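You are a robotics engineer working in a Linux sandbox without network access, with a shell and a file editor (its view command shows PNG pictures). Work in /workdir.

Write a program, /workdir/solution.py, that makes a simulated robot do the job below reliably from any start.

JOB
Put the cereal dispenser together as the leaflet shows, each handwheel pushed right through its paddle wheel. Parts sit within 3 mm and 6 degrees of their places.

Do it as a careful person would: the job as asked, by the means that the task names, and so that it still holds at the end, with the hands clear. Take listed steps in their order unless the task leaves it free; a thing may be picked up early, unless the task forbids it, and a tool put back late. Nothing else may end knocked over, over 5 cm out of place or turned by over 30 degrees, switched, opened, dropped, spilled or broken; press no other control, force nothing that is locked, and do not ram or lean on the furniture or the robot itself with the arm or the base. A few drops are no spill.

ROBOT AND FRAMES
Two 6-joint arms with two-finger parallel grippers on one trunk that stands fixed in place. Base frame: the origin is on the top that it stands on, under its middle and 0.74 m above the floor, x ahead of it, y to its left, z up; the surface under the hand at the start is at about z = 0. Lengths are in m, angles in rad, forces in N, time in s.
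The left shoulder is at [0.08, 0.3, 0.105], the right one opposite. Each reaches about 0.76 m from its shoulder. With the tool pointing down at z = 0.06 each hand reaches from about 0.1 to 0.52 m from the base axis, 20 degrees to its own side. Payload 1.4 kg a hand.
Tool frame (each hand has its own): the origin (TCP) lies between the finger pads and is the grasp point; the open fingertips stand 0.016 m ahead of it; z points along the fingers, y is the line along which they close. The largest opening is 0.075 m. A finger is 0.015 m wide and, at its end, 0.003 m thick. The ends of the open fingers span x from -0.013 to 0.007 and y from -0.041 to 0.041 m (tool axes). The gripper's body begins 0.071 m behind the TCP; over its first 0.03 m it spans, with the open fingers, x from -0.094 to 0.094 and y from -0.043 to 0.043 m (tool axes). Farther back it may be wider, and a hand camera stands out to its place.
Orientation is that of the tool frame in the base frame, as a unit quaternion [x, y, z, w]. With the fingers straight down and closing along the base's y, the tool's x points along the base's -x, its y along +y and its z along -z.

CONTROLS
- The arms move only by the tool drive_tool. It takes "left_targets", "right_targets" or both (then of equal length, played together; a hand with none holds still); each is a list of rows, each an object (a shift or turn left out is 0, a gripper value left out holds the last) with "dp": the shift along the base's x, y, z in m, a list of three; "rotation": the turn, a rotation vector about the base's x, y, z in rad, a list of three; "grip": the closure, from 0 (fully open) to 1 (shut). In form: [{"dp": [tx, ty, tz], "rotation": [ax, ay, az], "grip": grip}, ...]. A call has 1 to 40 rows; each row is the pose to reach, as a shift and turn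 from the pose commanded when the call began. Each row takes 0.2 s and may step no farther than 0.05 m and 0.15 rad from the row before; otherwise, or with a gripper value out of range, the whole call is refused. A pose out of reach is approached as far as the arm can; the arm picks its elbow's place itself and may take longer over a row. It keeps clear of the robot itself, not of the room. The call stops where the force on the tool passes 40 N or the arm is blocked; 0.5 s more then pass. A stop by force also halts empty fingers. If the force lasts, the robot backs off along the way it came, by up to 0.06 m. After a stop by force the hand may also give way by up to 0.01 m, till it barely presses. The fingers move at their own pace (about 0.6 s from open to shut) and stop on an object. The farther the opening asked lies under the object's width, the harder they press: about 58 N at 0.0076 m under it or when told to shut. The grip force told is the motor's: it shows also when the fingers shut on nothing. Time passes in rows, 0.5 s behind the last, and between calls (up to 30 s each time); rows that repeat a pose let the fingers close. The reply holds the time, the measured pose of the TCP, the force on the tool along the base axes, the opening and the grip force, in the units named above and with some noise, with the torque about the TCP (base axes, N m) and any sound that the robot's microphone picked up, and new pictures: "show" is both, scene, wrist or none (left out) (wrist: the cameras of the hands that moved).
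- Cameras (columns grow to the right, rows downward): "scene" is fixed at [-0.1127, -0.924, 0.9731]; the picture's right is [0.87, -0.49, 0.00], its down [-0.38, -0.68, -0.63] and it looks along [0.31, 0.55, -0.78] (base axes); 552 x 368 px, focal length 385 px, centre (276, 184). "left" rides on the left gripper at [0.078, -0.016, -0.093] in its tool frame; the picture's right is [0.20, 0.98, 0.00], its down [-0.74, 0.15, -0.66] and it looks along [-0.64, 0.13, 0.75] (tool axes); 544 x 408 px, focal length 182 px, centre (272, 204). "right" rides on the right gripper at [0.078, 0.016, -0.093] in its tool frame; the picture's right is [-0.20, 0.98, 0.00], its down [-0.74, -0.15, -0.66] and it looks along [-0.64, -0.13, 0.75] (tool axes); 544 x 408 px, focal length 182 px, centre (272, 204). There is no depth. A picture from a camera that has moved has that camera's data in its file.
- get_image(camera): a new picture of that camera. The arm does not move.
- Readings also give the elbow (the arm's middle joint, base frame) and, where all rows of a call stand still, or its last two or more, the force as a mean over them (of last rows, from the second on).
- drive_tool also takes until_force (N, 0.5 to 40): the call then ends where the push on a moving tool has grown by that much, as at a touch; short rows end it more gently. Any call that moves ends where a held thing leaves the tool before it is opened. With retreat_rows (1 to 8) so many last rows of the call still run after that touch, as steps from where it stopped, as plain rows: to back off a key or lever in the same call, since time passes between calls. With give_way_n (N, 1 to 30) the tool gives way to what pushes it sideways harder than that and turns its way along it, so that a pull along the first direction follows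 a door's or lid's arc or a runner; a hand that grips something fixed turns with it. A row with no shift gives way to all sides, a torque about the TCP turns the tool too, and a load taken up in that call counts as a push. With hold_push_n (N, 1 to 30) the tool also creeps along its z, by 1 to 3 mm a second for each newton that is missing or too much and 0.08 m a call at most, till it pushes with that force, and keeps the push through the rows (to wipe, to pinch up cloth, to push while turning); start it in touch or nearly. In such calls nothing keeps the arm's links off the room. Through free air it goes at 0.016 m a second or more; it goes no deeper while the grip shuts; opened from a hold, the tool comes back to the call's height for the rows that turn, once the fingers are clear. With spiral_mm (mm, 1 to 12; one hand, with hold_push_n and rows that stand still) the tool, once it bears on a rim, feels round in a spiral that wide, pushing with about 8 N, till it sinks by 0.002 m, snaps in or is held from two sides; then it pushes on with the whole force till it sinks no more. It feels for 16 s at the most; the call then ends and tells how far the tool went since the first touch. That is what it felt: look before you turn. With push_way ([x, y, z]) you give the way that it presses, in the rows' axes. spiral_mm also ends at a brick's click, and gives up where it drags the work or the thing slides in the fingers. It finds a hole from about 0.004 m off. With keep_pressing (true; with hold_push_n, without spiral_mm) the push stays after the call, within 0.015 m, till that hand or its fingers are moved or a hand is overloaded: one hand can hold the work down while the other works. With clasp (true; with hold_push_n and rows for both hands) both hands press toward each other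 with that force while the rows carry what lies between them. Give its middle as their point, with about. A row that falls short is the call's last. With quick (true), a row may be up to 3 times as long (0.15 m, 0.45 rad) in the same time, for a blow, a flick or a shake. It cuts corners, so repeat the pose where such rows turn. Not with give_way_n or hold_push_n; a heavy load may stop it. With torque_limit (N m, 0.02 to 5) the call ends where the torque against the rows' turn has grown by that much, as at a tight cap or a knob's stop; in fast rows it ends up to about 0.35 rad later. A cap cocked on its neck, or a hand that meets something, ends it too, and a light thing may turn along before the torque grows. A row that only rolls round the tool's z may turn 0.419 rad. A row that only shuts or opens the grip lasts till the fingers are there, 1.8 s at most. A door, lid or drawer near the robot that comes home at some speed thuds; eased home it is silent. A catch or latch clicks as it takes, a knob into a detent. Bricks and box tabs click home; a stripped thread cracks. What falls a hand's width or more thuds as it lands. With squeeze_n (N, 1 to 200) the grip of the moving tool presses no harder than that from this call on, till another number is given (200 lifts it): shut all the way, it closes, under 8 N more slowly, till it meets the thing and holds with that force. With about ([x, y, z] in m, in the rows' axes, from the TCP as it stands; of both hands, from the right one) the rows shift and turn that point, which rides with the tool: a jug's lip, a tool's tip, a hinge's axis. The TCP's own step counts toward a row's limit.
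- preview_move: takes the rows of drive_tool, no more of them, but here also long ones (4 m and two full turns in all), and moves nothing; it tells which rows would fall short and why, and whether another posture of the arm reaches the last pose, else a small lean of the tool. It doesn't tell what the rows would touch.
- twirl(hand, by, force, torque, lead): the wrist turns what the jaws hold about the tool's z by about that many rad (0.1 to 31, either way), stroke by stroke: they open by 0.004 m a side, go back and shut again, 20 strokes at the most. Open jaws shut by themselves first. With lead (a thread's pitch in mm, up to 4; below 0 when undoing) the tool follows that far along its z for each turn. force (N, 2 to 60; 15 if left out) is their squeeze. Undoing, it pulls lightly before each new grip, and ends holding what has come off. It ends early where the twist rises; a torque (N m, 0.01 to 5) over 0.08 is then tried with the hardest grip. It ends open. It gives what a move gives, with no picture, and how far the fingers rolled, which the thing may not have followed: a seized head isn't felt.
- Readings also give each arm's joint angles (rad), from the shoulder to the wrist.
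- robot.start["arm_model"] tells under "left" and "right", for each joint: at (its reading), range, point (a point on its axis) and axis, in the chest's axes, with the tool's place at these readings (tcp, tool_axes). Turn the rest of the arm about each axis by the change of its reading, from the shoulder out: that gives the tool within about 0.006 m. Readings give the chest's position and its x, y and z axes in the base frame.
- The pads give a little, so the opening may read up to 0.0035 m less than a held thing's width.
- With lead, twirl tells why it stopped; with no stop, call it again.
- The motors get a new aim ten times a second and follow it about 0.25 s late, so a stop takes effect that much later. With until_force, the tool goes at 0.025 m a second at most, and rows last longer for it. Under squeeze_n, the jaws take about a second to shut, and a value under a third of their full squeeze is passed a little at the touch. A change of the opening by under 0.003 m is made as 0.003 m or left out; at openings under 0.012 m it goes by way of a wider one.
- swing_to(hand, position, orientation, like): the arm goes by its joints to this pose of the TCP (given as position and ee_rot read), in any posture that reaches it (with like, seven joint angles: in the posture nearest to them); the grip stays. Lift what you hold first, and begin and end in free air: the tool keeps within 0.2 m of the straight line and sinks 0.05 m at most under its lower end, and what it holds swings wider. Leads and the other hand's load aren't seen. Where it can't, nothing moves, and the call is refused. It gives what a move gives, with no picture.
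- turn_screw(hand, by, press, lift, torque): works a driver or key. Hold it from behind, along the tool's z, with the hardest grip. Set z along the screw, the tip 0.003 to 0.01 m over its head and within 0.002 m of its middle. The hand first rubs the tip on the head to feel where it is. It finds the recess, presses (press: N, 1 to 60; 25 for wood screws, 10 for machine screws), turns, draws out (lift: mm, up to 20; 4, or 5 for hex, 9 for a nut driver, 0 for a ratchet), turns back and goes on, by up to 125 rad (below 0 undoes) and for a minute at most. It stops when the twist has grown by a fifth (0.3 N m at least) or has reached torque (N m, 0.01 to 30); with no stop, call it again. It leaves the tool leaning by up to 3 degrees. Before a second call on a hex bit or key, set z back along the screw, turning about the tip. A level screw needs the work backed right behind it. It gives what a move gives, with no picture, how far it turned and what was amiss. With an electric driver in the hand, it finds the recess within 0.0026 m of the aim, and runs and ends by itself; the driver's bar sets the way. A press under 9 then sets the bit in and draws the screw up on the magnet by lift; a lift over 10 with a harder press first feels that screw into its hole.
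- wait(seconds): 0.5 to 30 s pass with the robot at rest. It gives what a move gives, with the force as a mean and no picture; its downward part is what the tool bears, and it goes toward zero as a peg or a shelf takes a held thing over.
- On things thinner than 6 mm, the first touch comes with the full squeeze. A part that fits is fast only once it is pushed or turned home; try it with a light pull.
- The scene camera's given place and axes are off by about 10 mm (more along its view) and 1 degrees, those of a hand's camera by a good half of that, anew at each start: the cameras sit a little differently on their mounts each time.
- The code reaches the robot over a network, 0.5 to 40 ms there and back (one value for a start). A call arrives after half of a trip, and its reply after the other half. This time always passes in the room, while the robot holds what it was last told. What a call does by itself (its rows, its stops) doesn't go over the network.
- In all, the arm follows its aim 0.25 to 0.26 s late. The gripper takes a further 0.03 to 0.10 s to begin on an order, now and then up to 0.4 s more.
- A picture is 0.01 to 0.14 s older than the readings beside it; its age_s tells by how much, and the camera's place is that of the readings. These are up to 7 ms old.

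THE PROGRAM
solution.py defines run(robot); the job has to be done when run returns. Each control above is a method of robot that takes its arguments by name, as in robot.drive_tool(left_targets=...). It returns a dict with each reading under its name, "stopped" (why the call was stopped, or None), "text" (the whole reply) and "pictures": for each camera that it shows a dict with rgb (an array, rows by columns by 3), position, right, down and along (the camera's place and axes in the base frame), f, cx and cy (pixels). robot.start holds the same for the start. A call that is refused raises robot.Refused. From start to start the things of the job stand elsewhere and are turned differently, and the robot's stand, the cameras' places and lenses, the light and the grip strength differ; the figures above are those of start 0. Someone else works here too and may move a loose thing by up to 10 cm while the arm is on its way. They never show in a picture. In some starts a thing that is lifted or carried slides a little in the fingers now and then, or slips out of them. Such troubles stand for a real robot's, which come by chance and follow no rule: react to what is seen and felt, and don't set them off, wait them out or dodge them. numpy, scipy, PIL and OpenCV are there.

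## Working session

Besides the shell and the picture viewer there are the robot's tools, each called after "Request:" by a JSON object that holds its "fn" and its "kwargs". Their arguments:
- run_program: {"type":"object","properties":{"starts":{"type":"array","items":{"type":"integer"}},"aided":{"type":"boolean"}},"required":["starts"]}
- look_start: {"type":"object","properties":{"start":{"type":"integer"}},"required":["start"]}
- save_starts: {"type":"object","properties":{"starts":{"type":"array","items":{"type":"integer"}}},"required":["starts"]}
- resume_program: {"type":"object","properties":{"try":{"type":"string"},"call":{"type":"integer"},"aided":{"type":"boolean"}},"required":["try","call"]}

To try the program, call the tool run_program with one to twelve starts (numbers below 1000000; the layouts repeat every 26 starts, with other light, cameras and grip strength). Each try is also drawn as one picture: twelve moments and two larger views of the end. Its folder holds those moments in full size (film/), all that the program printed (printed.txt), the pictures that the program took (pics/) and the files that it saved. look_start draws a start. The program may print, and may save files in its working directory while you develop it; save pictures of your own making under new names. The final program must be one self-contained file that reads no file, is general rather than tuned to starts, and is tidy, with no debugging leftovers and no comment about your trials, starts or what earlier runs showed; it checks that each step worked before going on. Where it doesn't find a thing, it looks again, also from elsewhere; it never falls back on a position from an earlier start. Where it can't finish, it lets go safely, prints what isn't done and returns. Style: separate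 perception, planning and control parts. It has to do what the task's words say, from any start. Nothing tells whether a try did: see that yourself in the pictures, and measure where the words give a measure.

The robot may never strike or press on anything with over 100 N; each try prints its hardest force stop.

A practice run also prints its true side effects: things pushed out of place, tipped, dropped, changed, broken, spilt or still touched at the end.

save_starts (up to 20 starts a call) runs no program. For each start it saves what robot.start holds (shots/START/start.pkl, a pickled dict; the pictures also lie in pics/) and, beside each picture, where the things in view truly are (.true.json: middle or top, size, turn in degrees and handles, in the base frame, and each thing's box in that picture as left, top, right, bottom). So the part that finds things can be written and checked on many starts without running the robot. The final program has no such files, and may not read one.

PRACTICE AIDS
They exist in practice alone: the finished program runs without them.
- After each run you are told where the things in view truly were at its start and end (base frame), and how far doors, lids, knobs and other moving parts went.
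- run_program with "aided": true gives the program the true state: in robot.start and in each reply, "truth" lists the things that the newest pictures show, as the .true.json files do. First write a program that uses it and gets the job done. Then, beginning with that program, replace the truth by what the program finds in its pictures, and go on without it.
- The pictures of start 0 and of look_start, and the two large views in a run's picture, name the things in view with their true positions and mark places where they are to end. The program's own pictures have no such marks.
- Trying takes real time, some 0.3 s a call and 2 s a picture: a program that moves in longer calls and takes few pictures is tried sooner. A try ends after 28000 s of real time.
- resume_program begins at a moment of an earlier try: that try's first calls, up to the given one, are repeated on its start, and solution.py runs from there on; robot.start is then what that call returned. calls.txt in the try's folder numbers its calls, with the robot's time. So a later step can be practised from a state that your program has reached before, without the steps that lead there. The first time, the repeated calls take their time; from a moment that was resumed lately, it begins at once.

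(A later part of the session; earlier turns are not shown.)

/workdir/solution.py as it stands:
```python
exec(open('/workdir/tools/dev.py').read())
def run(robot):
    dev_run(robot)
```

```bash
cd /workdir && cat src/n_handle.py src/p_job.py; cat tools/dev.py; cat tools/ed.py; cat tools/lg tools/sm
```

```text
# ======================================================================================
# Control: taking a part, putting it in its place and checking that it is there
# ======================================================================================

PRESS = 2.5 * MM


class Hand:
    """One arm, guided by the eyes."""

    def __init__(self, robot, world, eyes, name):
        self.world, self.eyes, self.name = world, eyes, name
        self.arm, self.tool = Arm(robot, world, name), world.tools[name]
        self.gripped = None

    def look(self, watched=()):
        return self.eyes.look(self.name, watched)

    def body(self, opening=0.0):
        """The arm, with what it holds, in the room as it is now."""
        idle = self.world.tools[other(self.name)]
        room = Room(self.world.layout(), self.world.rests + arm_boxes(idle.hand, idle.joints()))
        load = [carry(part.local, part.kind.skin) for part in self.world.known() if part.parent is self.tool]
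        return Body(self.tool, room, max(opening, self.tool.opening), *load)

    def go(self, goal, grip=None, settle=False, short=0.0):
        """Goes to a tool pose, or stops that far short of it. Tells whether there was a way to go."""
        body = self.body(grip or 0.0)
        path = Route(body, self.tool.joints(), joints_for(self.name, goal)).find()
        if path is None:
            raise Trouble(f"the {self.name} arm finds no clear way")
        path = dense(path, 0.01)
        count = np.flatnonzero(apart(tool_pose(self.name, path), goal) >= short).max(initial=0)
        if count:
            self.arm.travel(path[:count + 1], body, grip, settle)
        return count > 0

    def park(self):
        if np.abs(self.tool.joints() - PARKED[self.name]).max() > 8 * DEG:
            self.go(tool_pose(self.name, PARKED[self.name]))

    def rise(self):
        """Goes straight up from the start, over everything that stands on the table."""
        start = self.tool.pose()
        outward = unit((start[:3, 3] - arm_root(self.name)) * [1, 1, 0])
        pitched = rot_exp(np.cross(outward, UP) * 22 * DEG) @ start[:3, :3]
        poses = np.array([start, shifted(start, 0.015 * UP), frame(start[:3, 3] + 0.1 * UP - 0.04 * outward, pitched)])
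        self.arm.travel(joints_for(self.name, poses), self.body())

    def withdraw(self, shift):
        self.arm.glide([shifted(self.tool.pose(), shift)], step=5 * MM, tail=3, free=False)

    def confirm(self, part, expected):
        """Makes sure that a part still lies where the plan has it. Tells whether it showed."""
        sight = self.look([part])
        if part.misses or not part.known:
            raise Change(f"the {part.name} is not where it was")
        part.relabel(part.pose(), expected)
        if apart(part.pose(), expected) > 0.012 or angle_between(part.pose(), expected) > 10 * DEG:
            raise Change(f"the {part.name} has moved")
        return part in sight.fits

    def approach(self, part, hold):
        """Brings the open hand over a part, with a look from a safe distance on the way."""
        relative = inverse(hold.place.pose) @ hold.tool
        hover = lambda: shifted(part.pose() @ relative, hold.back)
        if self.go(hover(), hold.grasp.opening, short=0.08):
            self.confirm(part, hold.place.pose)
        self.go(hover(), hold.grasp.opening, settle=True)
        for _ in range(3):
            if not self.confirm(part, hold.place.pose):
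                raise Trouble(f"the {part.name} does not show from above")
            if apart(self.tool.pose(), hover()) < 6 * MM:
                break
            self.arm.glide([hover()])
        return hover(), part.pose() @ relative

    def take(self, part, hold):
        hover, target = self.approach(part, hold)
        self.arm.glide([hover, target], step=5 * MM)
        if apart(self.tool.pose(), target) > 1.5 * MM:
            self.arm.glide([target])
        self.arm.grip(0.0)
        if abs(self.tool.opening + 1.2 * MM - hold.grasp.width) > 4 * MM:
            self.arm.grip(hold.grasp.opening)
            self.withdraw(hold.back)
            raise Trouble(f"the fingers did not close on the {part.name} as they should")
        variants = part.kind.symmetries @ hold.grasp.pose
        actual = inverse(part.pose()) @ self.tool.pose()
        nominal = variants[np.argmin(angle_between(variants, actual) + 10 * apart(variants, actual))]
        grasp = nudged(nominal, offset(nominal, actual) * [1, 0, 1, 0, 1, 0])
        part.put(self.tool, inverse(grasp), spread((2, 0.7, 2), (1.5, 3, 1.5)))
        part.grasp, self.gripped = hold.grasp, self.tool.opening
        self.withdraw(hold.place.way)
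        self.watch_held(part)

    def watch_held(self, part, supports=()):
        """Sees how a part sits in the fingers now."""
        part.loosen(spread((0.5, 0.2, 0.5), (0.3, 0.6, 0.3)))
        self.look([part, *supports])
        if part.misses == 1:
            self.look([part, *supports])
        if self.has_lost(part):
            raise Change(f"the {part.name} has slipped out of the fingers")

    def has_lost(self, part):
        return self.tool.opening < self.gripped - 5 * MM or (part.misses > 1 and self.tool.opening < 0.5 * self.gripped + 0.3 * MM)

    def carry_near(self, part, place):
        """Carries a part toward its place, and makes sure from a safe distance that nothing has moved there."""
        supports = [(support, support.pose()) for support in place.supports]
        if self.go(shifted(place.pose, place.way) @ inverse(part.local), short=0.11):
            self.eyes.look("scene")
            self.watch_held(part, place.supports)
        if any(not support.known or apart(support.pose(), pose) > 0.015 for support, pose in supports):
            raise Change("the stand has moved")

    def vantage(self, part, seat):
        """A tool pose near the front of a seat from which its supports show past the held part."""
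        front, body = seat.pose_at(norm(seat.way)) @ inverse(part.local), self.body()
        poses = shifted(front, np.mgrid[-0.06:0.07:0.03, -0.06:0.07:0.03, 0.02:0.06:0.03].reshape(3, -1).T)
        q = joints_for(self.name, poses)
        poses = poses[(body.spare(q) > 0.1) & (body.clearance(q) > 0.02)]
        merits = [min(self.eyes.would_show(self.name, pose, seat.place().supports).sum(), 200) - 1500 * apart(pose, front) for pose in poses]
        for pose in poses[np.argsort(merits)[::-1]]:
            if Route(body, *joints_for(self.name, np.array([pose, front]))).is_straight(0.01):
                return pose
        return front

    def align(self, part, seat):
        """Brings a held part right in front of its seat, looking and correcting in turn."""
        ready = seat.depth + 3 * MM
        for _ in range(4):
            for _ in range(3):
                self.arm.glide([seat.pose_at(ready) @ inverse(part.local)])
                across, along = seat.misfit(ready)
                if across < 1.0 * MM and abs(along) < 2 * MM:
                    break
            self.watch_held(part, seat.place().supports)
            if seat.misfit(ready)[0] < 1.2 * MM:
                return
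        if seat.misfit(ready)[0] > 3 * MM:
            raise Trouble(f"the {part.name} does not come in line with its place")

    def press(self, part, seat, gap, slack):
        """Moves a held part on till that gap is left, feeling round where it bears on a rim. Tells if it got there."""
        target = lambda: seat.pose_at(gap - PRESS * (gap == 0)) @ inverse(part.local)
        self.arm.glide([target()], step=2 * MM, tail=5, free=False)
        for radius in (2 * MM, 3.5 * MM, 5 * MM) if seat.firm else ():
            if seat.misfit(gap)[1] < 0.8 * slack:
                break
            self.arm.circle(target(), seat.direction(), radius)
        self.watch_held(part, seat.place().supports)
        return seat.misfit(gap)[1] < slack

    def insert(self, part, seat):
        front = lambda: seat.pose_at(norm(seat.way)) @ inverse(part.local)
        self.go(self.vantage(part, seat))
        self.watch_held(part, seat.place().supports)
        self.go(front(), settle=True)
        for _ in range(3):
            self.align(part, seat)
            if all(self.press(part, seat, *stage) for stage in seat.stages()):
                return
            self.withdraw((seat.depth + 3 * MM - seat.misfit(0.0)[1]) * seat.direction())
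        self.arm.glide([front()], tail=3)
        raise Trouble(f"the {part.name} does not go in")

    def set_down(self, part, place):
        tool = lambda shift: shifted(place.pose, shift) @ inverse(part.local)
        self.go(tool(place.way))
        self.watch_held(part)
        self.arm.glide([tool(place.way / 3), tool(-1.5 * MM * UP)], tail=4, free=False)

    def slide(self, part, place):
        """Draws a heavy part over the table."""
        start = level(part.pose(), part.kind)
        count = int(max(apart(start, place.pose), part.kind.radius * angle_between(start, place.pose)) / 0.01) + 1
        self.arm.haul([blend(start, place.pose, k / count) @ inverse(start) @ self.tool.pose() for k in range(1, count + 1)])
        part.loosen(spread((3, 1, 3), (2, 6, 2)))
        self.watch_held(part)

    def let_go(self, part, seat):
        self.arm.relax()
        self.arm.grip(part.grasp.release())
        if seat:
            part.put(seat.support.part, seat.local, seat.play)
        else:
            part.lay(level(part.pose(), part.kind), 5, 4)

    def put(self, part, hold, seat):
        """Brings a held part to its place and lets go. Tells whether it then showed."""
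        if seat:
            self.carry_near(part, hold.place)
            self.insert(part, seat)
        elif hold.place.way.any():
            self.carry_near(part, hold.place)
            self.set_down(part, hold.place)
        else:
            self.slide(part, hold.place)
        self.let_go(part, seat)
        self.withdraw(hold.back)
        return part in self.look([part]).fits


def level(pose, kind):
    """The resting pose nearest to a pose."""
    lies = np.concatenate([lie @ kind.symmetries for lie in kind.lies])
    lie = lies[np.argmax(lies[:, 2, :3] @ pose[2, :3])]
    turn = pose[:3, :3] @ lie[:3, :3].T
    flat = rot_z(np.arctan2(turn[1, 0] - turn[0, 1], turn[0, 0] + turn[1, 1]))
    return frame(np.r_[pose[:2, 3], lie[2, 3]], flat @ lie[:3, :3])


# ======================================================================================
# The job: looking round, moving one part after the other, and coping with troubles
# ======================================================================================

SURVEY = {"left": (-55, -10), "right": (65, 25, -25, -70)}
WHOLE_TABLE = np.mgrid[0.1:0.5:0.1, -0.7:0.31:0.1, 0:1].reshape(3, -1).T
MOST_STEPS, DOUBTFUL = 70, 0.95


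class Job:
    def __init__(self, robot):
        self.world = World(robot.start)
        self.eyes = Eyes(robot, self.world)
        self.hands = {name: Hand(robot, self.world, self.eyes, name) for name in SIDES}
        self.planner = None
        for camera in ("scene", "left", "right"):
            self.eyes.study(camera, robot.start["pictures"][camera])

    def survey(self):
        for hand in self.hands.values():
            hand.rise()
        for name, azimuths in SURVEY.items():
            for k, azimuth in enumerate(azimuths):
                lookout = tool_pose(name, posture(name, azimuth * DEG, np.array(0.17), np.array(0.205), 20 * DEG))
                self.hands[name].go(lookout, WIDEST * (1 - k % 2 * 0.6))
                self.hands[name].look()
            self.hands[name].park()
        self.eyes.look("scene")
        self.search()
        self.world.drop_spares()
        self.world.rests = [(part.pose() @ at(0, 28, -7), (16, 7, 10)) for part in self.world.known() if "handwheel" in part.name]
        self.planner = Planner(self.world)

    def look_from(self, candidates, visited, watched=()):
        """Looks from the first of the lookouts that a hand gets to."""
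        for _, name, pose in candidates[:3]:
            visited.append((name, pose))
            with suppress(Trouble):
                self.hands[other(name)].park()
                self.hands[name].go(pose, WIDEST)
                return self.hands[name].look(watched).fits
        return {}

    def search(self):
        """Looks from one place after another for the parts whose places are not known."""
        visited = []
        for count in range(1, 15):
            if not self.world.missing():
                break
            lost = [part.middle() * [1, 1, 0] for part in self.world.missing() if part.sightings]
            self.look_from(lookouts(self.world, np.array(lost) if lost and count % 5 else WHOLE_TABLE, visited), visited)
            if count % 4 == 0:
                self.eyes.look("scene")

    def inspect(self, seats, visited):
        """Looks at seated parts from where they show best. Tells which of them showed."""
        parts = [seat.part for seat in seats]
        near = lookouts(self.world, np.array([part.middle() for part in parts]), visited)[:40]
        shown = lambda entry: entry[0] * np.minimum(self.eyes.would_show(*entry[1:], parts), 120).sum()
        return set(self.look_from(sorted(near, key=shown, reverse=True), visited, parts))

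    def verify(self, seat, shown):
        """Looks again at a part that did not show in its seat, or seemed to be off it, and reopens the seat if it is."""
        part, visited = seat.part, []
        for _ in range(3):
            if shown and (seat.fault() < DOUBTFUL or len(visited) > 1):
                break
            shown = part in self.inspect([seat], visited)
        if not shown and part.misses > 2:
            part.lose()
            raise Change(f"the {part.name} is not in its place")
        if seat.fault() > DOUBTFUL and part.times_moved < MOST_MOVES:
            part.unseat()
            raise Change(f"the {part.name} does not sit right")

    def carry_out(self, move):
        hand, part, hold = self.hands[move.put.hand], move.part, move.take
        self.hands[other(hand.name)].park()
        try:
            if not part.held():
                hand.take(part, move.take)
            hold = move.put
            put = move.put if part is self.planner.stand else self.planner.as_held(move)
            if put is None:
                raise Trouble(f"the {part.name} cannot be put there as it is held")
            part.relabel(put.tool @ part.local, put.place.pose)
            shown = hand.put(part, put, move.seat)
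        except Change:
            raise
        except Trouble:
            self.world.setbacks.append(hold)
            raise
        part.times_moved += 1
        if move.seat:
            self.verify(move.seat, shown)

    def recover(self):
        """After a trouble, finds out whether the hands still have what they held."""
        for part in self.world.held():
            hand = self.hands[part.parent.hand]
            hand.look([part])
            hand.look([part])
            if hand.has_lost(part):
                part.lose()
            elif part is self.planner.stand:
                with suppress(Trouble):
                    hand.let_go(part, None)
        self.eyes.look("scene")

    def last_check(self):
        """Looks over the whole dispenser, and again at each part on its outside that seems to have shifted."""
        seats, visited, shown = self.planner.seats, [], set()
        for _ in range(3):
            shown |= self.inspect([seat for seat in seats if seat.part not in shown and seat.part.name != "paddle wheel"] or seats, visited)
        for seat in seats:
            if "lid" in seat.part.name or "handwheel" in seat.part.name:
                self.verify(seat, seat.part in shown)

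    def step(self):
        """Does the next thing that is to be done. Tells whether there was one."""
        if not self.world.held():
            self.search()
        if not self.planner.open_seats():
            self.last_check()
            return False
        move = self.planner.next_move()
        if move is None:
            raise DeadEnd(f"the hands find no way to put the {self.planner.open_seats()[0].part.name} in")
        self.carry_out(move)
        return True

    def assemble(self):
        self.survey()
        for _ in range(MOST_STEPS):
            try:
                if not self.step():
                    return
            except Trouble as trouble:
                print(f"Trying again, as {trouble}.")
                self.recover()
        raise DeadEnd("too many attempts have failed")

    def finish(self):
        """Lays down what is still held, takes the hands away and tells what is not done."""
        for _ in range(3):
            for part in self.world.held():
                move = next(filter(self.planner.has_routes, self.planner.lay_down(part)), None)
                if move:
                    with suppress(Trouble):
                        self.carry_out(move)
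        for hand in self.hands.values():
            with suppress(Trouble):
                hand.park()
        if self.planner is None:
            print("Not done: nothing has been put together.")
            return
        undone = [seat.part.name for seat in self.planner.seats if not seat.taken() or seat.fault() > 1]
        print(f"Not done, or not in its place: {', '.join(undone)}." if undone else "The dispenser is put together.")


def run(robot):
    job = Job(robot)
    try:
        job.assemble()
    except (DeadEnd, Trouble) as reason:
        print(f"Stopping, as {reason}.")
    finally:
        job.finish()
"""Dev harness: exec'd by solution.py. Logs calls, pictures and checkpoints."""
import os
os.environ['OMP_NUM_THREADS']='1'; os.environ['OPENBLAS_NUM_THREADS']='1'
import sys,pickle,time,json,io,types,copy
sys.path.insert(0,'/workdir/tools')
exec(open('/workdir/tools/dbg.py').read())
import sol
class Rec:
    def __init__(s,robot,n=0): s.r=robot; s.n=n; s.start=robot.start; s.Refused=robot.Refused; s.truth={}; s.T=None; s.t=0; s.last=None
    def __getattr__(s,k):
        if k.startswith('__'): raise AttributeError(k)
        f=getattr(s.r,k)
        def g(**kw):
            r=f(**kw); s.n+=1; s.t=r.get('t',s.t); s.last=r
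            if r.get('truth') and r.get('pictures'): s.T=r['truth']
            if k=='drive_tool':
                with open('moves.pkl','ab') as o: pickle.dump((s.n,kw,{a:b for a,b in r.items() if a not in('pictures','truth')}),o)
                if r['stopped'] or 'short' in r['text'] or 'sound' in r['text'].lower(): log('  TEXT',r['stopped'],' | '.join([l for l in r['text'].split('\n') if not l.startswith(('left_','right_','chest','t:','truth','left joints','right joints'))][:3]))
            return r
        return g
REC=None
Part.sightings=Part.credit=Part.holes_seen=Part.times_moved=0; Part.fallen=False; Part.grasp=None; Grasp.margins=1.0
def log(*a):
    with open('log.txt','a') as o: print('%3d %5.0f'%(REC.n,REC.t),*a,file=o)
class P(pickle.Pickler):
    def persistent_id(s,o):
        if isinstance(o,Rec): return 'robot'
        if isinstance(o,Kind): return 'kind:'+KN[id(o)]
KN={}
KINDS={}
def kinds():
    if not KINDS:
        KINDS.update({'stand':stand_kind(),'tray':tray_kind(),'bridge':bridge_kind(),'chute':chute_kind(),'paddle wheel':paddle_kind(),'hopper':hopper_kind()})
        for c in('orange','green'): KINDS[c+' handwheel']=handwheel_kind(c); KINDS[c+' lid']=lid_kind(c)
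    return KINDS
class U(pickle.Unpickler):
    def persistent_load(s,p): return REC if p=='robot' else kinds()[p[5:]]
def dumps(o,world):
    KN.update({id(p.kind):p.name for p in world.parts}); b=io.BytesIO(); P(b).dump(o); return b.getvalue()
def loads(b):
    o=U(io.BytesIO(b)).load()
    if isinstance(o,Job):
        o.world.__dict__.setdefault('setbacks',[])
        if hasattr(o,'arms'):
            o.hands={}
            for n,a in o.__dict__.pop('arms').items():
                h=o.hands[n]=Hand.__new__(Hand); h.__dict__.update(world=o.world,eyes=o.eyes,name=n,arm=a,tool=a.tool,gripped=None); a.__dict__.setdefault('vigour',np.ones(6))
        if o.planner:
            for a,b in zip(o.planner.seats,leaflet_seats(o.world)): a.__dict__.update({k:v for k,v in b.__dict__.items() if k not in("part","support")})
    return o
def checkpoint(job,tag=''):
    for h in job.hands.values(): h.arm.reply={k:v for k,v in h.arm.reply.items() if k!='pictures'}
    v=job.eyes.views; job.eyes.views={}
    open('cp_%d.pkl'%REC.n,'wb').write(dumps(job,job.world)); log('CHECKPOINT',tag); job.eyes.views=v
def short(p): return ''.join(w[:2] for w in p.name.split())
def true_of(p,W):
    T=getattr(REC,'T',None)
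    if not T: return None
    REC.truth.update({t['name']:t for t in T if 'stand' in t['name']}); st=REC.truth.get('dispenser stand'); c=[t for t in T if TN.get(t['name'])==p.name]
    if not c or not st: return None
    S=frame((*st['centre'][:2],0),rot_z(st['yaw']*DEG)); m=carry(inverse(W.named('stand')[0].pose()),p.middle())
    t=min(c,key=lambda t:norm(carry(inverse(S),np.array(t['centre']))-m))
    return carry(inverse(S),np.array(t['centre'])),t,st,m
def truth(p,W):
    r=true_of(p,W)
    if r is None: return ''
    x,t,st,m=r
    return 'T %s yaw %d tilt %d z %s bel %s st %s'%((x/MM).round(1),t['yaw']-st['yaw'],t['tilt'],t['foot_top_z'],((m-x)/MM).round(0),st['centre'][:2])
def wrap(cls,name,after=None,before=None):
    f=getattr(cls,name)
    def g(self,*a,**k):
        if before: before(self,*a,**k)
        r=f(self,*a,**k)
        if after: after(self,r,*a,**k)
        return r
    setattr(cls,name,g)
class Enough(Exception): pass
sol.print=lambda *a,**k: None if str(a[0]).startswith('Trying') else print(*a,**k)
def hook(steps):
    study=Eyes.study
    def study2(self,camera,picture,watched=()):
        T=getattr(REC,'T',None) if REC.n else REC.start.get('truth')
        with open('look_%d_%s.pkl'%(REC.n,camera),'wb') as o: o.write(dumps((self.world,camera,{**picture,'rgb':cv2.imencode('.png',picture['rgb'])[1]},list(watched),T),self.world))
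        t=time.time(); tried={}; fol=Sight.follow; known=set(self.world.known())
        def fol2(s,part,w):
            f=fol(s,part,w); tried[part]=f; return f
        Sight.follow=fol2
        try: s=study(self,camera,picture,watched)
        finally: Sight.follow=fol
        out=''
        for p in self.world.parts:
            f=s.fits.get(p) or tried.get(p)
            if f is not None and (p in watched or f is not tried.get(p) or (p not in s.fits and p.misses)):
                out+=' %s%s %.2f/%d'%('!' if p not in s.fits else '+' if f is not tried.get(p) else '',short(p),f.support,f.size)
            if self.robot is not None and self.world.rests and (p in known)!=p.known: log('FOUND' if p.known else 'LOST',p.name,camera,(p.middle()/MM).round(),truth(p,self.world))
        log(' look',camera,out)
        return s
    Eyes.study=study2
    def gl(self,r,targets,*a,**k):
        e=offset(targets[-1],self.tool.pose()); R=targets[-1][:3,:3]
        log('  glide err',(R@e[:3]/MM).round(1),(R@e[3:]/DEG).round(1),'F',self.reply[self.hand+'_contact_force'])
    wrap(Arm,'glide',gl); wrap(Arm,'haul',gl)
    wrap(Arm,'grip',lambda self,r,o:log('  grip %.0f -> %.1f'%(o/MM,self.tool.opening/MM)))
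    wrap(Seat,'misfit',lambda self,r,gap:log('   misfit@%.0f %.1f %.1f'%(gap/MM,r[0]/MM,r[1]/MM),(offset(self.pose_at(gap),self.part.pose())/spread(1,1)).round(1)))
    wrap(Arm,'circle',lambda self,r,t,a,rad:log('  circle',rad,'F',self.reply[self.hand+'_contact_force']))
    wrap(Job,'verify',None,lambda self,seat,shown:log('  verify',short(seat.part),shown,'%.2f'%seat.fault()))
    def done(self,r,m):
        p=m.part; log('  DONE',p.name,(offset(m.seat.local,p.local)/spread(1,1)).round(1) if m.seat and p.parent else '',truth(p,self.world))
    def mv(self,m):
        REC.move=m; log('MOVE',m.part.name,m.take.hand,'%.1f'%m.cost,'seat' if m.seat else m.put.place.pose[:2,3],joints_for(m.take.hand,m.take.tool)/DEG//1,joints_for(m.put.hand,m.put.tool)/DEG//1,'plan %.0fs'%(time.process_time()-REC.t0))
    wrap(Job,'carry_out',done,mv)
    def st(self):
        checkpoint(self); REC.t0=time.process_time(); REC.steps=getattr(REC,'steps',0)+1 if 'steps' in REC.__dict__ else 1
        if REC.steps>steps: raise Enough()
    wrap(Job,'step',None,st)
    def rec(self):
        m=REC.__dict__.get('move'); log('TROUBLE',sys.exc_info()[1],truth(m.part,self.world) if m else '')
    wrap(Job,'recover',None,rec)
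def dev_run(robot,resume=None,steps=99):
    global REC
    hook(steps); REC=Rec(robot,resume[1] if resume else 0)
    if resume:
        job=loads(open(min(glob.glob('/workdir/runs/%s*/cp_%d.pkl'%resume),key=len),'rb').read()); Job.survey=lambda s:None
        job.eyes.views={h:View(pickle.load(open('/workdir/shots/0/start.pkl','rb'))['pictures'][h]) for h in SIDES}
    else: job=Job(REC)
    try:
        try: job.assemble(); log('FINISHED')
        except (DeadEnd,Trouble,robot.Refused) as r: log('STOPPING',r)
        job.finish(); job.eyes.look('scene')
        for s in job.planner.seats if job.planner else ():
            r=true_of(s.part,job.world)
            if r is not None:
                want=carry(s.pose(at()),s.part.kind.middle); log('END',short(s.part),((r[0]-want)/MM).round(1),'yaw',(r[1]['yaw']-r[2]['yaw']+45)%90-45,'tilt',r[1]['tilt'],'bel %.2f'%(s.fault() if s.taken() else 9))
    except Enough: pass
def sub(f,a,b,c=1):
    f='/workdir/src/'+f+'.py' if '/' not in f else f
    s=open(f).read(); assert a in s,(f,a); open(f,'w').write(s.replace(a,b,c))
def cut(f,a,b,new):
    """replace from the start of a up to (not including) b"""
    f='/workdir/src/'+f+'.py'; s=open(f).read(); i=s.index(a); j=s.index(b,i+1) if b else len(s); open(f,'w').write(s[:i]+new+s[j:])
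#!/bin/bash
# lg [run] [from] : compact log
d=$(ls -d /workdir/runs/${1:-}* | head -1); [ -z "$1" ] && d=$(ls -d /workdir/runs/* | tail -1)
echo $d; awk -v a=${2:-0} -v b=${3:-99999} '$1>=a && $1<=b' $d/log.txt | grep -v -E "${X:-glide err|CHECKPOINT|plan 0}" | sed 's/np.float64//g;s/  */ /g' | cut -c1-${W:-150} | head -${N:-70}
#!/bin/bash
# sm run : one summary per start
for d in /workdir/runs/$1*; do echo "== $(basename $d) $(tail -1 $d/log.txt | cut -c1-10)"; python3 - $d <<'P'
import sys,re
out=[];end=[]
for l in open(sys.argv[1]+'/log.txt'):
    w=l.split()
    if len(w)<3: continue
    if w[2]=='MOVE':
        m=re.match(r'.*MOVE (.*) (left|right) \S+ (seat)?',l); out.append(''.join(x[0] for x in m[1].split()) if ' ' in m[1] else m[1][:2]); out[-1]+=('' if m[3] else '>')+m[2][0].upper()
    elif w[2] in('TROUBLE','STOPPING'): out.append('\n  !%s %s\n '%(w[0],l.split(w[2])[1].split(' T [')[0].strip()[:100]))
    elif w[2]=='FINISHED': out.append('FIN')
    elif w[2]=='END':
        v=[float(x) for x in l.split('[')[1].split(']')[0].split()]; e=sum(x*x for x in v)**.5; end.append('%s%.1f'%(w[3],e)+('/'+w[-1] if float(w[-1])>.7 else ''))
txt=' '.join(out).split('\n'); res=[]; last=None; n=0
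for t in txt:
    key=re.sub(r'!\d+ ','',t).strip()
    if t.strip().startswith('!'):
        if key==last: n+=1; res[-1]=first+' x%d'%(n+1); continue
        last=key; n=0; first=t; res.append(t)
    elif len(t.split())>1 or not res: res.append(t); last=None
print(' '+'\n'.join(res)); print('  END',' '.join(end))
P
grep -v "^Trying" $d/printed.txt | tail -3 | cut -c1-200; done
```

```bash
cd /workdir && cat /tmp/ax.py; echo ------; cat /tmp/oor.py; echo -----; cat tools/replay.py; echo ----; cat tools/relook.py; echo ---; cat tools/cp.py; echo ---; cat tools/plansim.py; ls runs | tail -30; df -h /workdir | tail -1
```

```text
exec(open('/workdir/tools/replay.py').read().split("\nif __name__")[0])
rows=[]
for run in ('027_start14','027_start2','027_start11','027_start7'):
    for n,cam in looks(run):
        if run[-2:]=='t2' and n>330 or run[-2:]=='11' and (140<n<250 or n>360): continue
        W,c,pic,w,T=load(run,'%d_%s'%(n,cam))
        if cam=='scene' or not w: continue
        s=Sight(W,cam,pic); s.calibrate_mount(); s.mask_robot()
        for p in W.known():
            if p in w[:1] or p.name=='stand' and s.in_view(p)>60:
                f=s.fit(p)
                if convincing(f):
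                    c=f.contour; d=unit(f.shape.edges[c.edge,1]-f.shape.edges[c.edge,0]); wk=(1-d**2)*c.length[:,None]; sz=wk.sum(0); su=c.found()@wk/np.maximum(sz,1e-9)
                    k=np.argmin(su+9*(sz<8)); rows.append((run[4:],n,short(p),'held' if p.held() else 'ly' if p.parent is None else 'seat',round(f.support,2),int(f.size),k,round(su[k],2),int(sz[k])))
pickle.dump(rows,open('/tmp/ax.pkl','wb'))
print(len(rows))
for r in sorted(rows,key=lambda r:r[7]/r[4])[:45]: print(*r)
------
exec(open('/workdir/tools/dev.py').read())
def feats(h,q,op):
    pts,ax,tool=arm_chain(h,q); B=gripper_balls(h,op); c=carry(tool,B[:,:3]); L=link_centres(pts,ax)
    own=np.concatenate([pts[:1],pts[:1]-.055*UP,pts[1:2],L[:5]]); rad=np.r_[.048,.045,.04,LINK_RADII[:5]]
    g=norm(c[:,None]-own)-rad-B[:,3:]; i,j=np.unravel_index(g.argmin(),g.shape)
    g2=norm(L[7:,None]-own[:6])-rad[:6]-LINK_RADII[7:,None]; i2,j2=np.unravel_index(g2.argmin(),g2.shape)
    return 'hand %.0f ball %s own %d | wrist %.0f (%d,%d) | knuckle r %.0f z %.0f'%(g.min()/MM,(B[i,:3]/MM).round(),j,g2.min()/MM,i2+7,j2,norm((pts[4]-pts[0])[:2])/MM,pts[4,2]/MM),g.min(),g2.min()
ok=[]
for run in sorted(glob.glob('/workdir/runs/0[12]*')):
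    if not os.path.exists(run+'/moves.pkl'): continue
    f=open(run+'/moves.pkl','rb'); last=-99
    while 1:
        try: n,kw,r=pickle.load(f)
        except EOFError: break
        h='left' if 'left_targets' in kw else 'right'; q=joints_read(r,h); F=feats(h,q,r[h+'_finger_gap'])
        if 'short by' in r['text']:
            if 'robot\'s body' in r['text'] or 'itself' in r['text']:
                if n-last>12: print(run[-11:],n,h,(q/DEG).round(),F[0]); last=n
        else: ok.append((F[1],F[2],run[-11:],n,h,(q/DEG).round(),F[0]))
print('OK');last=None
for k in (0,1):
    seen=set()
    for o in sorted(ok,key=lambda o:o[k]):
        key=(o[2],o[3]//25)
        if key not in seen: seen.add(key); print(*o[2:])
        if len(seen)>7: break
    print()
-----
"""replay.py run a b : chain the looks a..b (while one part is held) with the present code; error of held part against its support"""
exec(open('/workdir/tools/relook.py').read().split("if __name__")[0])
def looks(run):
    return sorted((int(f.split('_')[-2]),f.split('_')[-1][:-4]) for f in glob.glob(f'/workdir/runs/{run}/look_*.pkl'))
def rel_err(W,held,sup,T):
    a=[t for t in T or [] if TN.get(t['name'])==held.name]; b=[t for t in T or [] if TN.get(t['name'])==sup.name]
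    if not a or not b: return None
    ta=min(a,key=lambda t:norm(t['centre']-held.middle())); tb=min(b,key=lambda t:norm(t['centre']-sup.middle()))
    if norm(tb['centre']-sup.middle())>.05: return None
    return ((held.middle()-sup.middle())-(np.array(ta['centre'])-tb['centre']))/MM
def replay(run,a,b,show=True):
    W=None; out=[]
    for n,cam in looks(run):
        if not a<=n<=b: continue
        W2,cam,pic,watched,T=load(run,'%d_%s'%(n,cam)); idx=[W2.parts.index(p) for p in watched]
        if W is None: W=W2
        else:
            for h in SIDES: W.tools[h].moved(W2.tools[h].q,W2.tools[h].opening)
            for p in W.held():
                if W.parts.index(p) in idx: p.loosen(spread((0.5, 0.2, 0.5), (0.3, 0.6, 0.3)))
        if not W2.held(): break
        watched=[W.parts[i] for i in idx]; held=W.held()[0]
        if len(watched)>1: sup=watched[1]; watched=PICK(watched)
        else: sup=None
        s=Eyes(None,W).study(cam,pic,watched)
        if str(n) in os.environ.get('DRAW','').split(','):
            g=float(os.environ.get('GAIN',3)); v=copy.copy(s.view); im=cv2.GaussianBlur(v.rgb,(0,0),.6); bx=[int(x) for x in os.environ.get("BOX","0,0,374,208").split(",")]
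            v.rgb=np.clip((im-np.median(im[bx[1]:bx[3],bx[0]:bx[2]].reshape(-1,3),0))*g+128,0,255); IMS.append(draw(v,list(s.fits.values()),float(os.environ.get("SC",2.2)),bx,text=str(n))); sheet(IMS,2)
        if sup is not None:
            e=rel_err(W,held,sup,T); out.append((n,e))
            if show: print(n,'err',None if e is None else e.round(1),' '.join('%s %.2f/%d'%(short(p),f.support,f.size) for p,f in s.fits.items()))
    return out
PICK=lambda w:w; IMS=[]
def spans(run,word):
    out=[];a=None
    for l in open(f'/workdir/runs/{run}/log.txt'):
        w=l.split()
        if len(w)<3: continue
        if w[2] in('MOVE','DONE','TROUBLE') and a is not None and w[2]!='MOVE': out.append((a,int(w[0]))); a=None
        if w[2]=='MOVE': want=word in l and ' seat ' in l
        if w[2]=='grip' and w[3]=='0' and want: a=int(w[0]); want=False
    return out
if __name__=='__main__':
    exec(os.environ.get('PRE',''))
    if sys.argv[2].isdigit(): replay(glob.glob('/workdir/runs/%s'%sys.argv[1])[0].split('/')[-1],int(sys.argv[2]),int(sys.argv[3]))
    else:
        for run in sorted(glob.glob('/workdir/runs/%s'%sys.argv[1])):
            run=run.split('/')[-1]
            for a,b in spans(run,sys.argv[2]):
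                r=replay(run,a,b,False); print(run,a,' '.join('-' if e is None else '%.1f/%.0f'%(norm(e[:2]),e[2]) for n,e in r[:14]))
----
"""relook.py run n[,n..] [scale] [box] : redo looks offline and draw them"""
exec(open('/workdir/tools/dev.py').read())
def load(run,n):
    f=glob.glob(f'/workdir/runs/{run}/look_{n}_*.pkl')[-1] if str(n).isdigit() else f'/workdir/runs/{run}/look_{n}.pkl'
    r=loads(open(f,'rb').read())
    if r[2]['rgb'].ndim<3: r[2]['rgb']=cv2.imdecode(r[2]['rgb'],1)
    return r
def redo(run,n):
    W,cam,pic,watched,T=load(run,n); tried={}; fol=Sight.follow
    def fol2(s,part,w):
        f=fol(s,part,w); tried[part]=f; return f
    Sight.follow=fol2; s=Eyes(None,W).study(cam,pic,watched); Sight.follow=fol
    tried.update(s.fits); return W,s,tried,watched,T
if __name__=='__main__':
    run=min(glob.glob('/workdir/runs/%s*'%sys.argv[1]),key=len).split('/')[-1]; ims=[]
    sc=float(sys.argv[3]) if len(sys.argv)>3 else 1
    box=None if len(sys.argv)<5 else 'fit' if sys.argv[4]=='fit' else [int(v) for v in sys.argv[4].split(',')]
    for n in sys.argv[2].split(','):
        W,s,tried,watched,T=redo(run,n)
        print(n,' '.join('%s%s %.2f/%d'%('' if p in s.fits else '!',short(p),f.support,f.size) for p,f in tried.items() if f.size))
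        fs=[f for p,f in tried.items() if box!='fit' or p is watched[0]]
        ims.append(draw(s.view,fs if not os.environ.get('RAW') or box=='fit' else [],sc,box,text=n))
    sheet(ims,int(os.environ.get('COLS',min(len(ims),3 if sc!=1 else 2))))
---
exec(open('/workdir/tools/dev.py').read())
def cp(run,n):
    job=loads(open(min(glob.glob(f'/workdir/runs/{run}*/cp_{n}.pkl'),key=len),'rb').read()); return job,job.world,job.planner
---
exec(open('/workdir/tools/dbg.py').read())
def world_from_truth(n):
    S=pickle.load(open(f'/workdir/shots/{n}/start.pkl','rb')); W=World(S); T={}
    for f in glob.glob(f'/workdir/shots/{n}/pics/*.true.json'):
        for t in json.load(open(f))['things']: T[(t['name'],tuple(t['centre']))]=t
    for t in T.values():
        ps=[p for p in W.parts if p.name==TN.get(t['name']) and not p.known]
        if not ps: continue
        p=ps[0]; R=rot_z(t['yaw']*DEG); p.lay(frame((*t['centre'][:2],0),R)@p.kind.lies[0],1,1)
        if 'handwheel' in p.name: W.rests.append((p.pose()@at(0,28,-7),(16,7,10)))
    return W
def sim(n,shift=None):
    W=world_from_truth(n); W.drop_spares()
    if len(W.known())<13: print(n,'incomplete',[p.name for p in W.parts if not p.known]); return
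    P=Planner(W); st=P.stand.pose()
    for h in SIDES: W.tools[h].q=PARKED[h].copy()
    if shift is not None: P.stand.local=frame((*shift[:2],0),rot_z(shift[2]*DEG)); st=P.stand.pose()
    out='%d (%.2f,%.2f,%.0f):'%(n,st[0,3],st[1,3],np.degrees(np.arctan2(st[1,0],st[0,0]))); T0=time.time()
    for it in range(26):
        if not P.open_seats(): break
        t0=time.time(); mv=P.next_move()
        if mv is None: out+=' STUCK at '+P.open_seats()[0].part.name; break
        nm=''.join(w[0] for w in mv.part.name.split()) if ' ' in mv.part.name else mv.part.name[:2]
        out+=' %s%s%s%.0f'%(nm,'' if mv.seat else '>(%d,%d)'%tuple(mv.put.place.pose[:2,3]*100),mv.take.hand[0].upper(),mv.cost)+('[%.0fs]'%(time.time()-t0) if time.time()-t0>8 else '')
        if mv.seat: mv.part.put(mv.seat.support.part,mv.seat.local,spread(1,1))
        else: mv.part.lay(mv.put.place.pose,1,1)
        mv.part.times_moved+=1

    else: out+=' LOOP'
    print(out,'%.0fs'%(time.time()-T0),flush=True)
if __name__=='__main__':
    for n in sys.argv[1:]: sim(int(n))
009_start17
010_start17
011_start17
011_start2
012_start1
013_start1
014_start1
015_start1
016_start1
017_start1
018_start1
018_start2
018_start3
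019_start1
020_start1
021_start1
022_start1
023_start1
024_start1
025_start19
025_start22
026_start22
027_start0
027_start10
027_start11
027_start14
027_start2
027_start20
027_start5
027_start7
/dev/vda        252G  3.8G   78G   5% /
```

```bash
cd /workdir && tools/sm 027
```

```text
== 027_start0 770  1547 
 st>R trR 
  !73 the tray does not sit right
  trR brR 
  !159 the bridge does not go in
  brR chR chR 
  !214 the chute has moved
  chR pwR pwR ohL ghR hoR ho>R hoR olR glR 
  !528 the green lid does not sit right
  !556 the green lid does not come in line with its place
  !607 the orange lid does not sit right
  !645 the orange lid does not go in
  !677 the green lid does not sit right
  !700 the green lid does not come in line with its place
  !731 the orange lid does not sit right x2
  !768 the hands find no way to put the orange lid in
  END tr0.0/3.11 br0.0/0.81 ch0.9/0.86 ch0.1 pawh1.4 pawh1.1 orha1.1/0.85 grha0.9 ho0.9/11.96 ho0.1/0.74 orli13.6/9.00 grli1.0
Not done, or not in its place: tray, hopper, orange lid.
== 027_start10 316   609 
 trR brR chR chR pw>R pwR pwR ohL gh>R gh>R gh>R gh>R 
  !314 the hands find no way to put the green handwheel in
  END tr3.2 br1.0 ch0.4/0.83 ch1.8 pawh0.6 pawh0.9 orha1.3 grha238.3/9.00 ho232.1/9.00 ho242.4/9.00 orli404.1/9.00 grli415.5/9.00
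Not done, or not in its place: green handwheel, hopper, hopper, orange lid, green lid.
== 027_start11 870  1780 
 ho>R ho>R st>R st>R trR 
  !143 the right arm stopped: stopped in row 7 (right hand): the force on the tool passed its limit at 40 N
  !156 the right arm stopped: stopped in row 7 (right hand): the force on the tool passed its limit at 42 N
  !171 the right arm stopped: stopped in row 6 (right hand): the force on the tool passed its limit at 41 N
  !190 the right arm stopped: stopped in row 6 (right hand): the force on the tool passed its limit at 42 N
  !212 the right arm stopped: stopped in row 4 (right hand): the force on the tool passed its limit at 42 N
  !232 the right arm stopped: stopped in row 6 (right hand): the force on the tool passed its limit at 41 N
  tr>R trR 
  !250 the tray has moved
  trR br>L brR chR ch>R 
  !369 the right arm stopped: out of reach x32
  chR pwR pwR ohL 
  !581 the left arm stopped: out of reach
  !639 the orange handwheel does not go in x2
  ohL ghR hoR 
  !794 the hopper is not in its place
  !833 the hopper is not where it was x2
  !865 the hopper has moved
  !868 the hands find no way to put the hopper in
  END tr1.4 br0.0 ch121.0/2.50 ch1.0 pawh121.0 pawh1.0 orha112.2 ho714.4/9.00 ho601.9/9.00 orli387.6/9.00 grli354.3/9.00
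Not done, or not in its place: chute, hopper, hopper, orange lid, green lid.
== 027_start14 507   998 
 ch>R 
  !21 the chute has moved
  ch>R ho>R st>R trR br>L br>L brR chR chR pwR pwR ohL gh>R ghR hoR hoR olR glR FIN
  END tr1.4 br1.0 ch0.9/0.90 ch1.4 pawh1.8 pawh0.6/1.00 orha1.2 grha0.4 ho1.8 ho1.4/1.63 orli1.7 grli2.4
Not done, or not in its place: paddle wheel, hopper.
== 027_start2 494   883 
 br>L ho>R st>R trR 
  !104 the tray has moved
  !138 the tray does not sit right
  trR brL 
  !201 the left arm stopped: out of reach
  br>L brL 
  !267 the left arm stopped: stopped in row 23 (left hand): the force on the tool passed its limit at 40 N 
  !276 the left arm stopped: stopped in row 7 (left hand): the force on the tool passed its limit at 40 N (
  br>L brR chL 
  !320 the chute is not where it was x58
  !492 too many attempts have failed
  END tr1.0 br1.0 ch200.3/9.00 ch267.9/9.00 pawh222.5/9.00 pawh324.5/9.00 orha301.8/9.00 grha369.8/9.00 ho297.6/9.00 ho257.4/9.00 orli362.7/9.00 grli435.3/9.00
Not done, or not in its place: chute, chute, paddle wheel, paddle wheel, orange handwheel, green handwheel, hopper, hopper, orange lid, green lid.
== 027_start20 564  1060 
 st>R trR br>L brR chR chR 
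  !146 the right arm stopped: out of reach x10
  ch>R chR 
  !198 the right arm stopped: out of reach x2
  chR pw>R pwR pwR ohL 
  !314 the left arm stopped: out of reach x3
  oh>L ohL ghR 
  !405 the green handwheel does not sit right
  ghR hoR hoR olR 
  !549 the orange lid does not come in line with its place
  !562 the hands find no way to put the orange lid in
  END tr3.2/1.17 br1.4 ch2.0 ch1.4 pawh1.4 pawh0.0 orha1.2 grha0.2 ho2.0/6.53 ho1.4 orli357.1/9.00 grli386.3/9.00
Not done, or not in its place: tray, hopper, orange lid, green lid.
== 027_start5 624  1252 
 tr>L 
  !19 the tray has moved
  !24 the tray is not where it was
  br>L ch>R st>R trR brR chR chR pwR pwR ohL 
  !291 the stand has moved
  !352 the orange handwheel does not come in line with its place x2
  !437 the orange handwheel does not go in
  ohL ghR hoR hoR olR 
  !609 the orange lid does not come in line with its place
  !622 the hands find no way to put the orange lid in
  END tr1.0 br1.0/0.71 ch1.4 ch1.4 pawh0.4 pawh2.1/0.74 orha1.6 grha1.1 ho1.6/9.36 ho1.6 orli354.4/9.00 grli376.1/9.00
Not done, or not in its place: hopper, orange lid, green lid.
== 027_start7 739  1497 
 ch>R ho>R st>R trR brL chR chR pwR pwR ohL 
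  !292 the left arm stopped: out of reach
  ohL ghR 
  !372 the green handwheel does not sit right
  ghL hoL hoR olL 
  !525 the orange lid does not come in line with its place
  olL glR 
  !593 the green lid does not come in line with its place
  !630 the green lid does not sit right x3
  glR FIN
  END tr3.2/3.01 br1.0 ch0.4 ch1.9 pawh1.4 pawh2.8 orha0.7 grha1.1 ho0.4 ho1.9/2.14 orli0.8 grli30.9/6.47
Not done, or not in its place: tray, hopper, green lid.
```

```bash
cd /workdir && X="CHECKPOINT" N=40 tools/lg 027_start2 255 330; X="CHECKPOINT|glide" N=60 tools/lg 027_start10 215 316 | grep -E "MOVE|DONE|TROUB|STOP"
```

```text
/workdir/runs/027_start2
255 563 glide err [ 0.8 -0.3 6. ] [-0.7 -0.4 -0.1] F [-2.2, 4.9, -4.5]
256 567 glide err [-0.1 -2.2 3.6] [-0.4 -0.3 -0. ] F [-1.2, 1.4, -2.5]
256 567 misfit@23 2.3 4.2 [ 2.2 -0.3 3.6 0.3 -0.5 -0. ]
257 571 glide err [1.1 0.5 1.5] [-0.1 -0. 0.1] F [1.9, -5.1, 2.5]
257 571 misfit@23 1.4 1.6 [-0.4 1.2 1.5 0. -0.1 0.1]
258 574 glide err [-0.6 1.8 -3.3] [ 0.5 0.2 -0. ] F [0.6, 0.2, -2.0]
258 574 misfit@23 2.0 -2.6 [-1.9 -0.4 -3.3 -0.2 0.5 -0. ]
259 574 look left st 0.60/34 br 0.59/510
259 574 misfit@23 2.7 -3.9 [-1.6 -1.5 -4.1 -0.3 -0. -0.2]
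260 579 glide err [-1. -0.1 -0.9] [0.1 0.1 0. ] F [1.9, -3.9, 1.0]
260 579 misfit@23 1.0 -0.8 [-0.1 -1. -0.9 -0.1 0.1 0. ]
261 582 glide err [ 0.6 -0.5 1. ] [-0.3 -0. -0.1] F [-1.5, 4.4, -4.7]
261 582 misfit@23 1.1 1.3 [ 0.6 0.5 1. 0. -0.3 -0.1]
262 586 glide err [-0.5 -0.7 -0.7] [0.2 0. 0.2] F [1.0, -3.1, -0.2]
262 586 misfit@23 1.2 -0.5 [ 0.6 -0.6 -0.7 -0. 0.2 0.2]
263 586 look left st 0.57/37 br 0.59/511
263 586 misfit@23 0.9 -1.4 [ 0.3 -0.4 -1.5 -0. 0.2 0.2]
264 590 glide err [ 1.6 -0.1 5.5] [-0.5 -0.5 0. ] F [3.1, -6.9, 3.6]
264 590 misfit@13 1.9 6.3 [ 0.4 1.7 5.6 0.4 -0.5 0. ]
265 596 circle 0.002 F [3.4, -2.9, 1.5]
265 596 misfit@13 2.2 6.8 [ 1.5 1. 5.6 0.5 -0.9 -0.1]
266 602 circle 0.0035 F [0.8, -2.3, 0.0]
266 602 misfit@13 2.0 6.1 [-0.7 1.5 5.3 0.3 -0.7 0.1]
267 607 TEXT stopped in row 23 (left hand): the force on the tool passed its limit at 40 N (the readings are from after the stop); the commanded pose 
267 607 TROUBLE the left arm stopped: stopped in row 23 (left hand): the force on the tool passed its limit at 40 N (the readings are from after the s
268 607 look left br 0.60/507
269 607 look left br 0.60/507
270 607 look scene 
270 607 MOVE bridge left 4.5 seat [ 63. 42. 42. 67. 80. -18.] [ 63. 40. 51. 61. 80. -18.] plan 0s
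272 609 look left st 0.61/33 br 0.58/508
274 617 glide err [ 0.1 0.6 -1.7] [ 0.4 -0.2 0.3] F [-3.8, 5.9, -5.0]
274 617 misfit@23 1.2 -1.2 [-0.7 0.3 -1.7 0.3 0.4 0.3]
275 620 glide err [-0.6 0.8 -3.4] [ 0.5 0.1 -0. ] F [3.8, -6.3, 2.1]
275 620 misfit@23 1.1 -2.8 [-0.9 -0.5 -3.4 -0.1 0.5 -0. ]
276 622 TEXT stopped in row 7 (left hand): the force on the tool passed its limit at 40 N (the readings are from after the stop); the commanded pose i
276 622 TROUBLE the left arm stopped: stopped in row 7 (left hand): the force on the tool passed its limit at 40 N (the readings are from after the st
277 622 look left br 0.59/510
278 622 look left br 0.60/510
279 622 look scene 
279 622 MOVE bridge left 7.1 [ 0.4 -0.12] [ 63. 42. 41. 68. 80. -18.] [ 48. 52. 54. 51. 71. -38.] plan 0s
255 497 DONE orange handwheel [ 0.2 -0.4 -0.3 0.2 -0. 1.4] T [-59.9 -11.5 157. ] yaw -8 tilt 91 z [0.135, 0.179] bel [ 0. -0. -2.] st [0.281, -0.296]
255 497 MOVE green handwheel right 4.1 [ 0.2 -0.54] [-69. 30. 88. 61. 89. -68.] [-60. 7. 119. 53. 90. 7.] plan 4s
273 533 DONE green handwheel T [247.6 -22.5 17. ] yaw -57 tilt 90 z [0.0, 0.035] bel [ 0. -3. 1.] st [0.281, -0.296]
273 533 MOVE green handwheel right 4.0 [ 0.18 -0.54] [-60. 7. 119. 53. 90. 7.] [-63. 5. 121. 52. 90. -18.] plan 3s
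```

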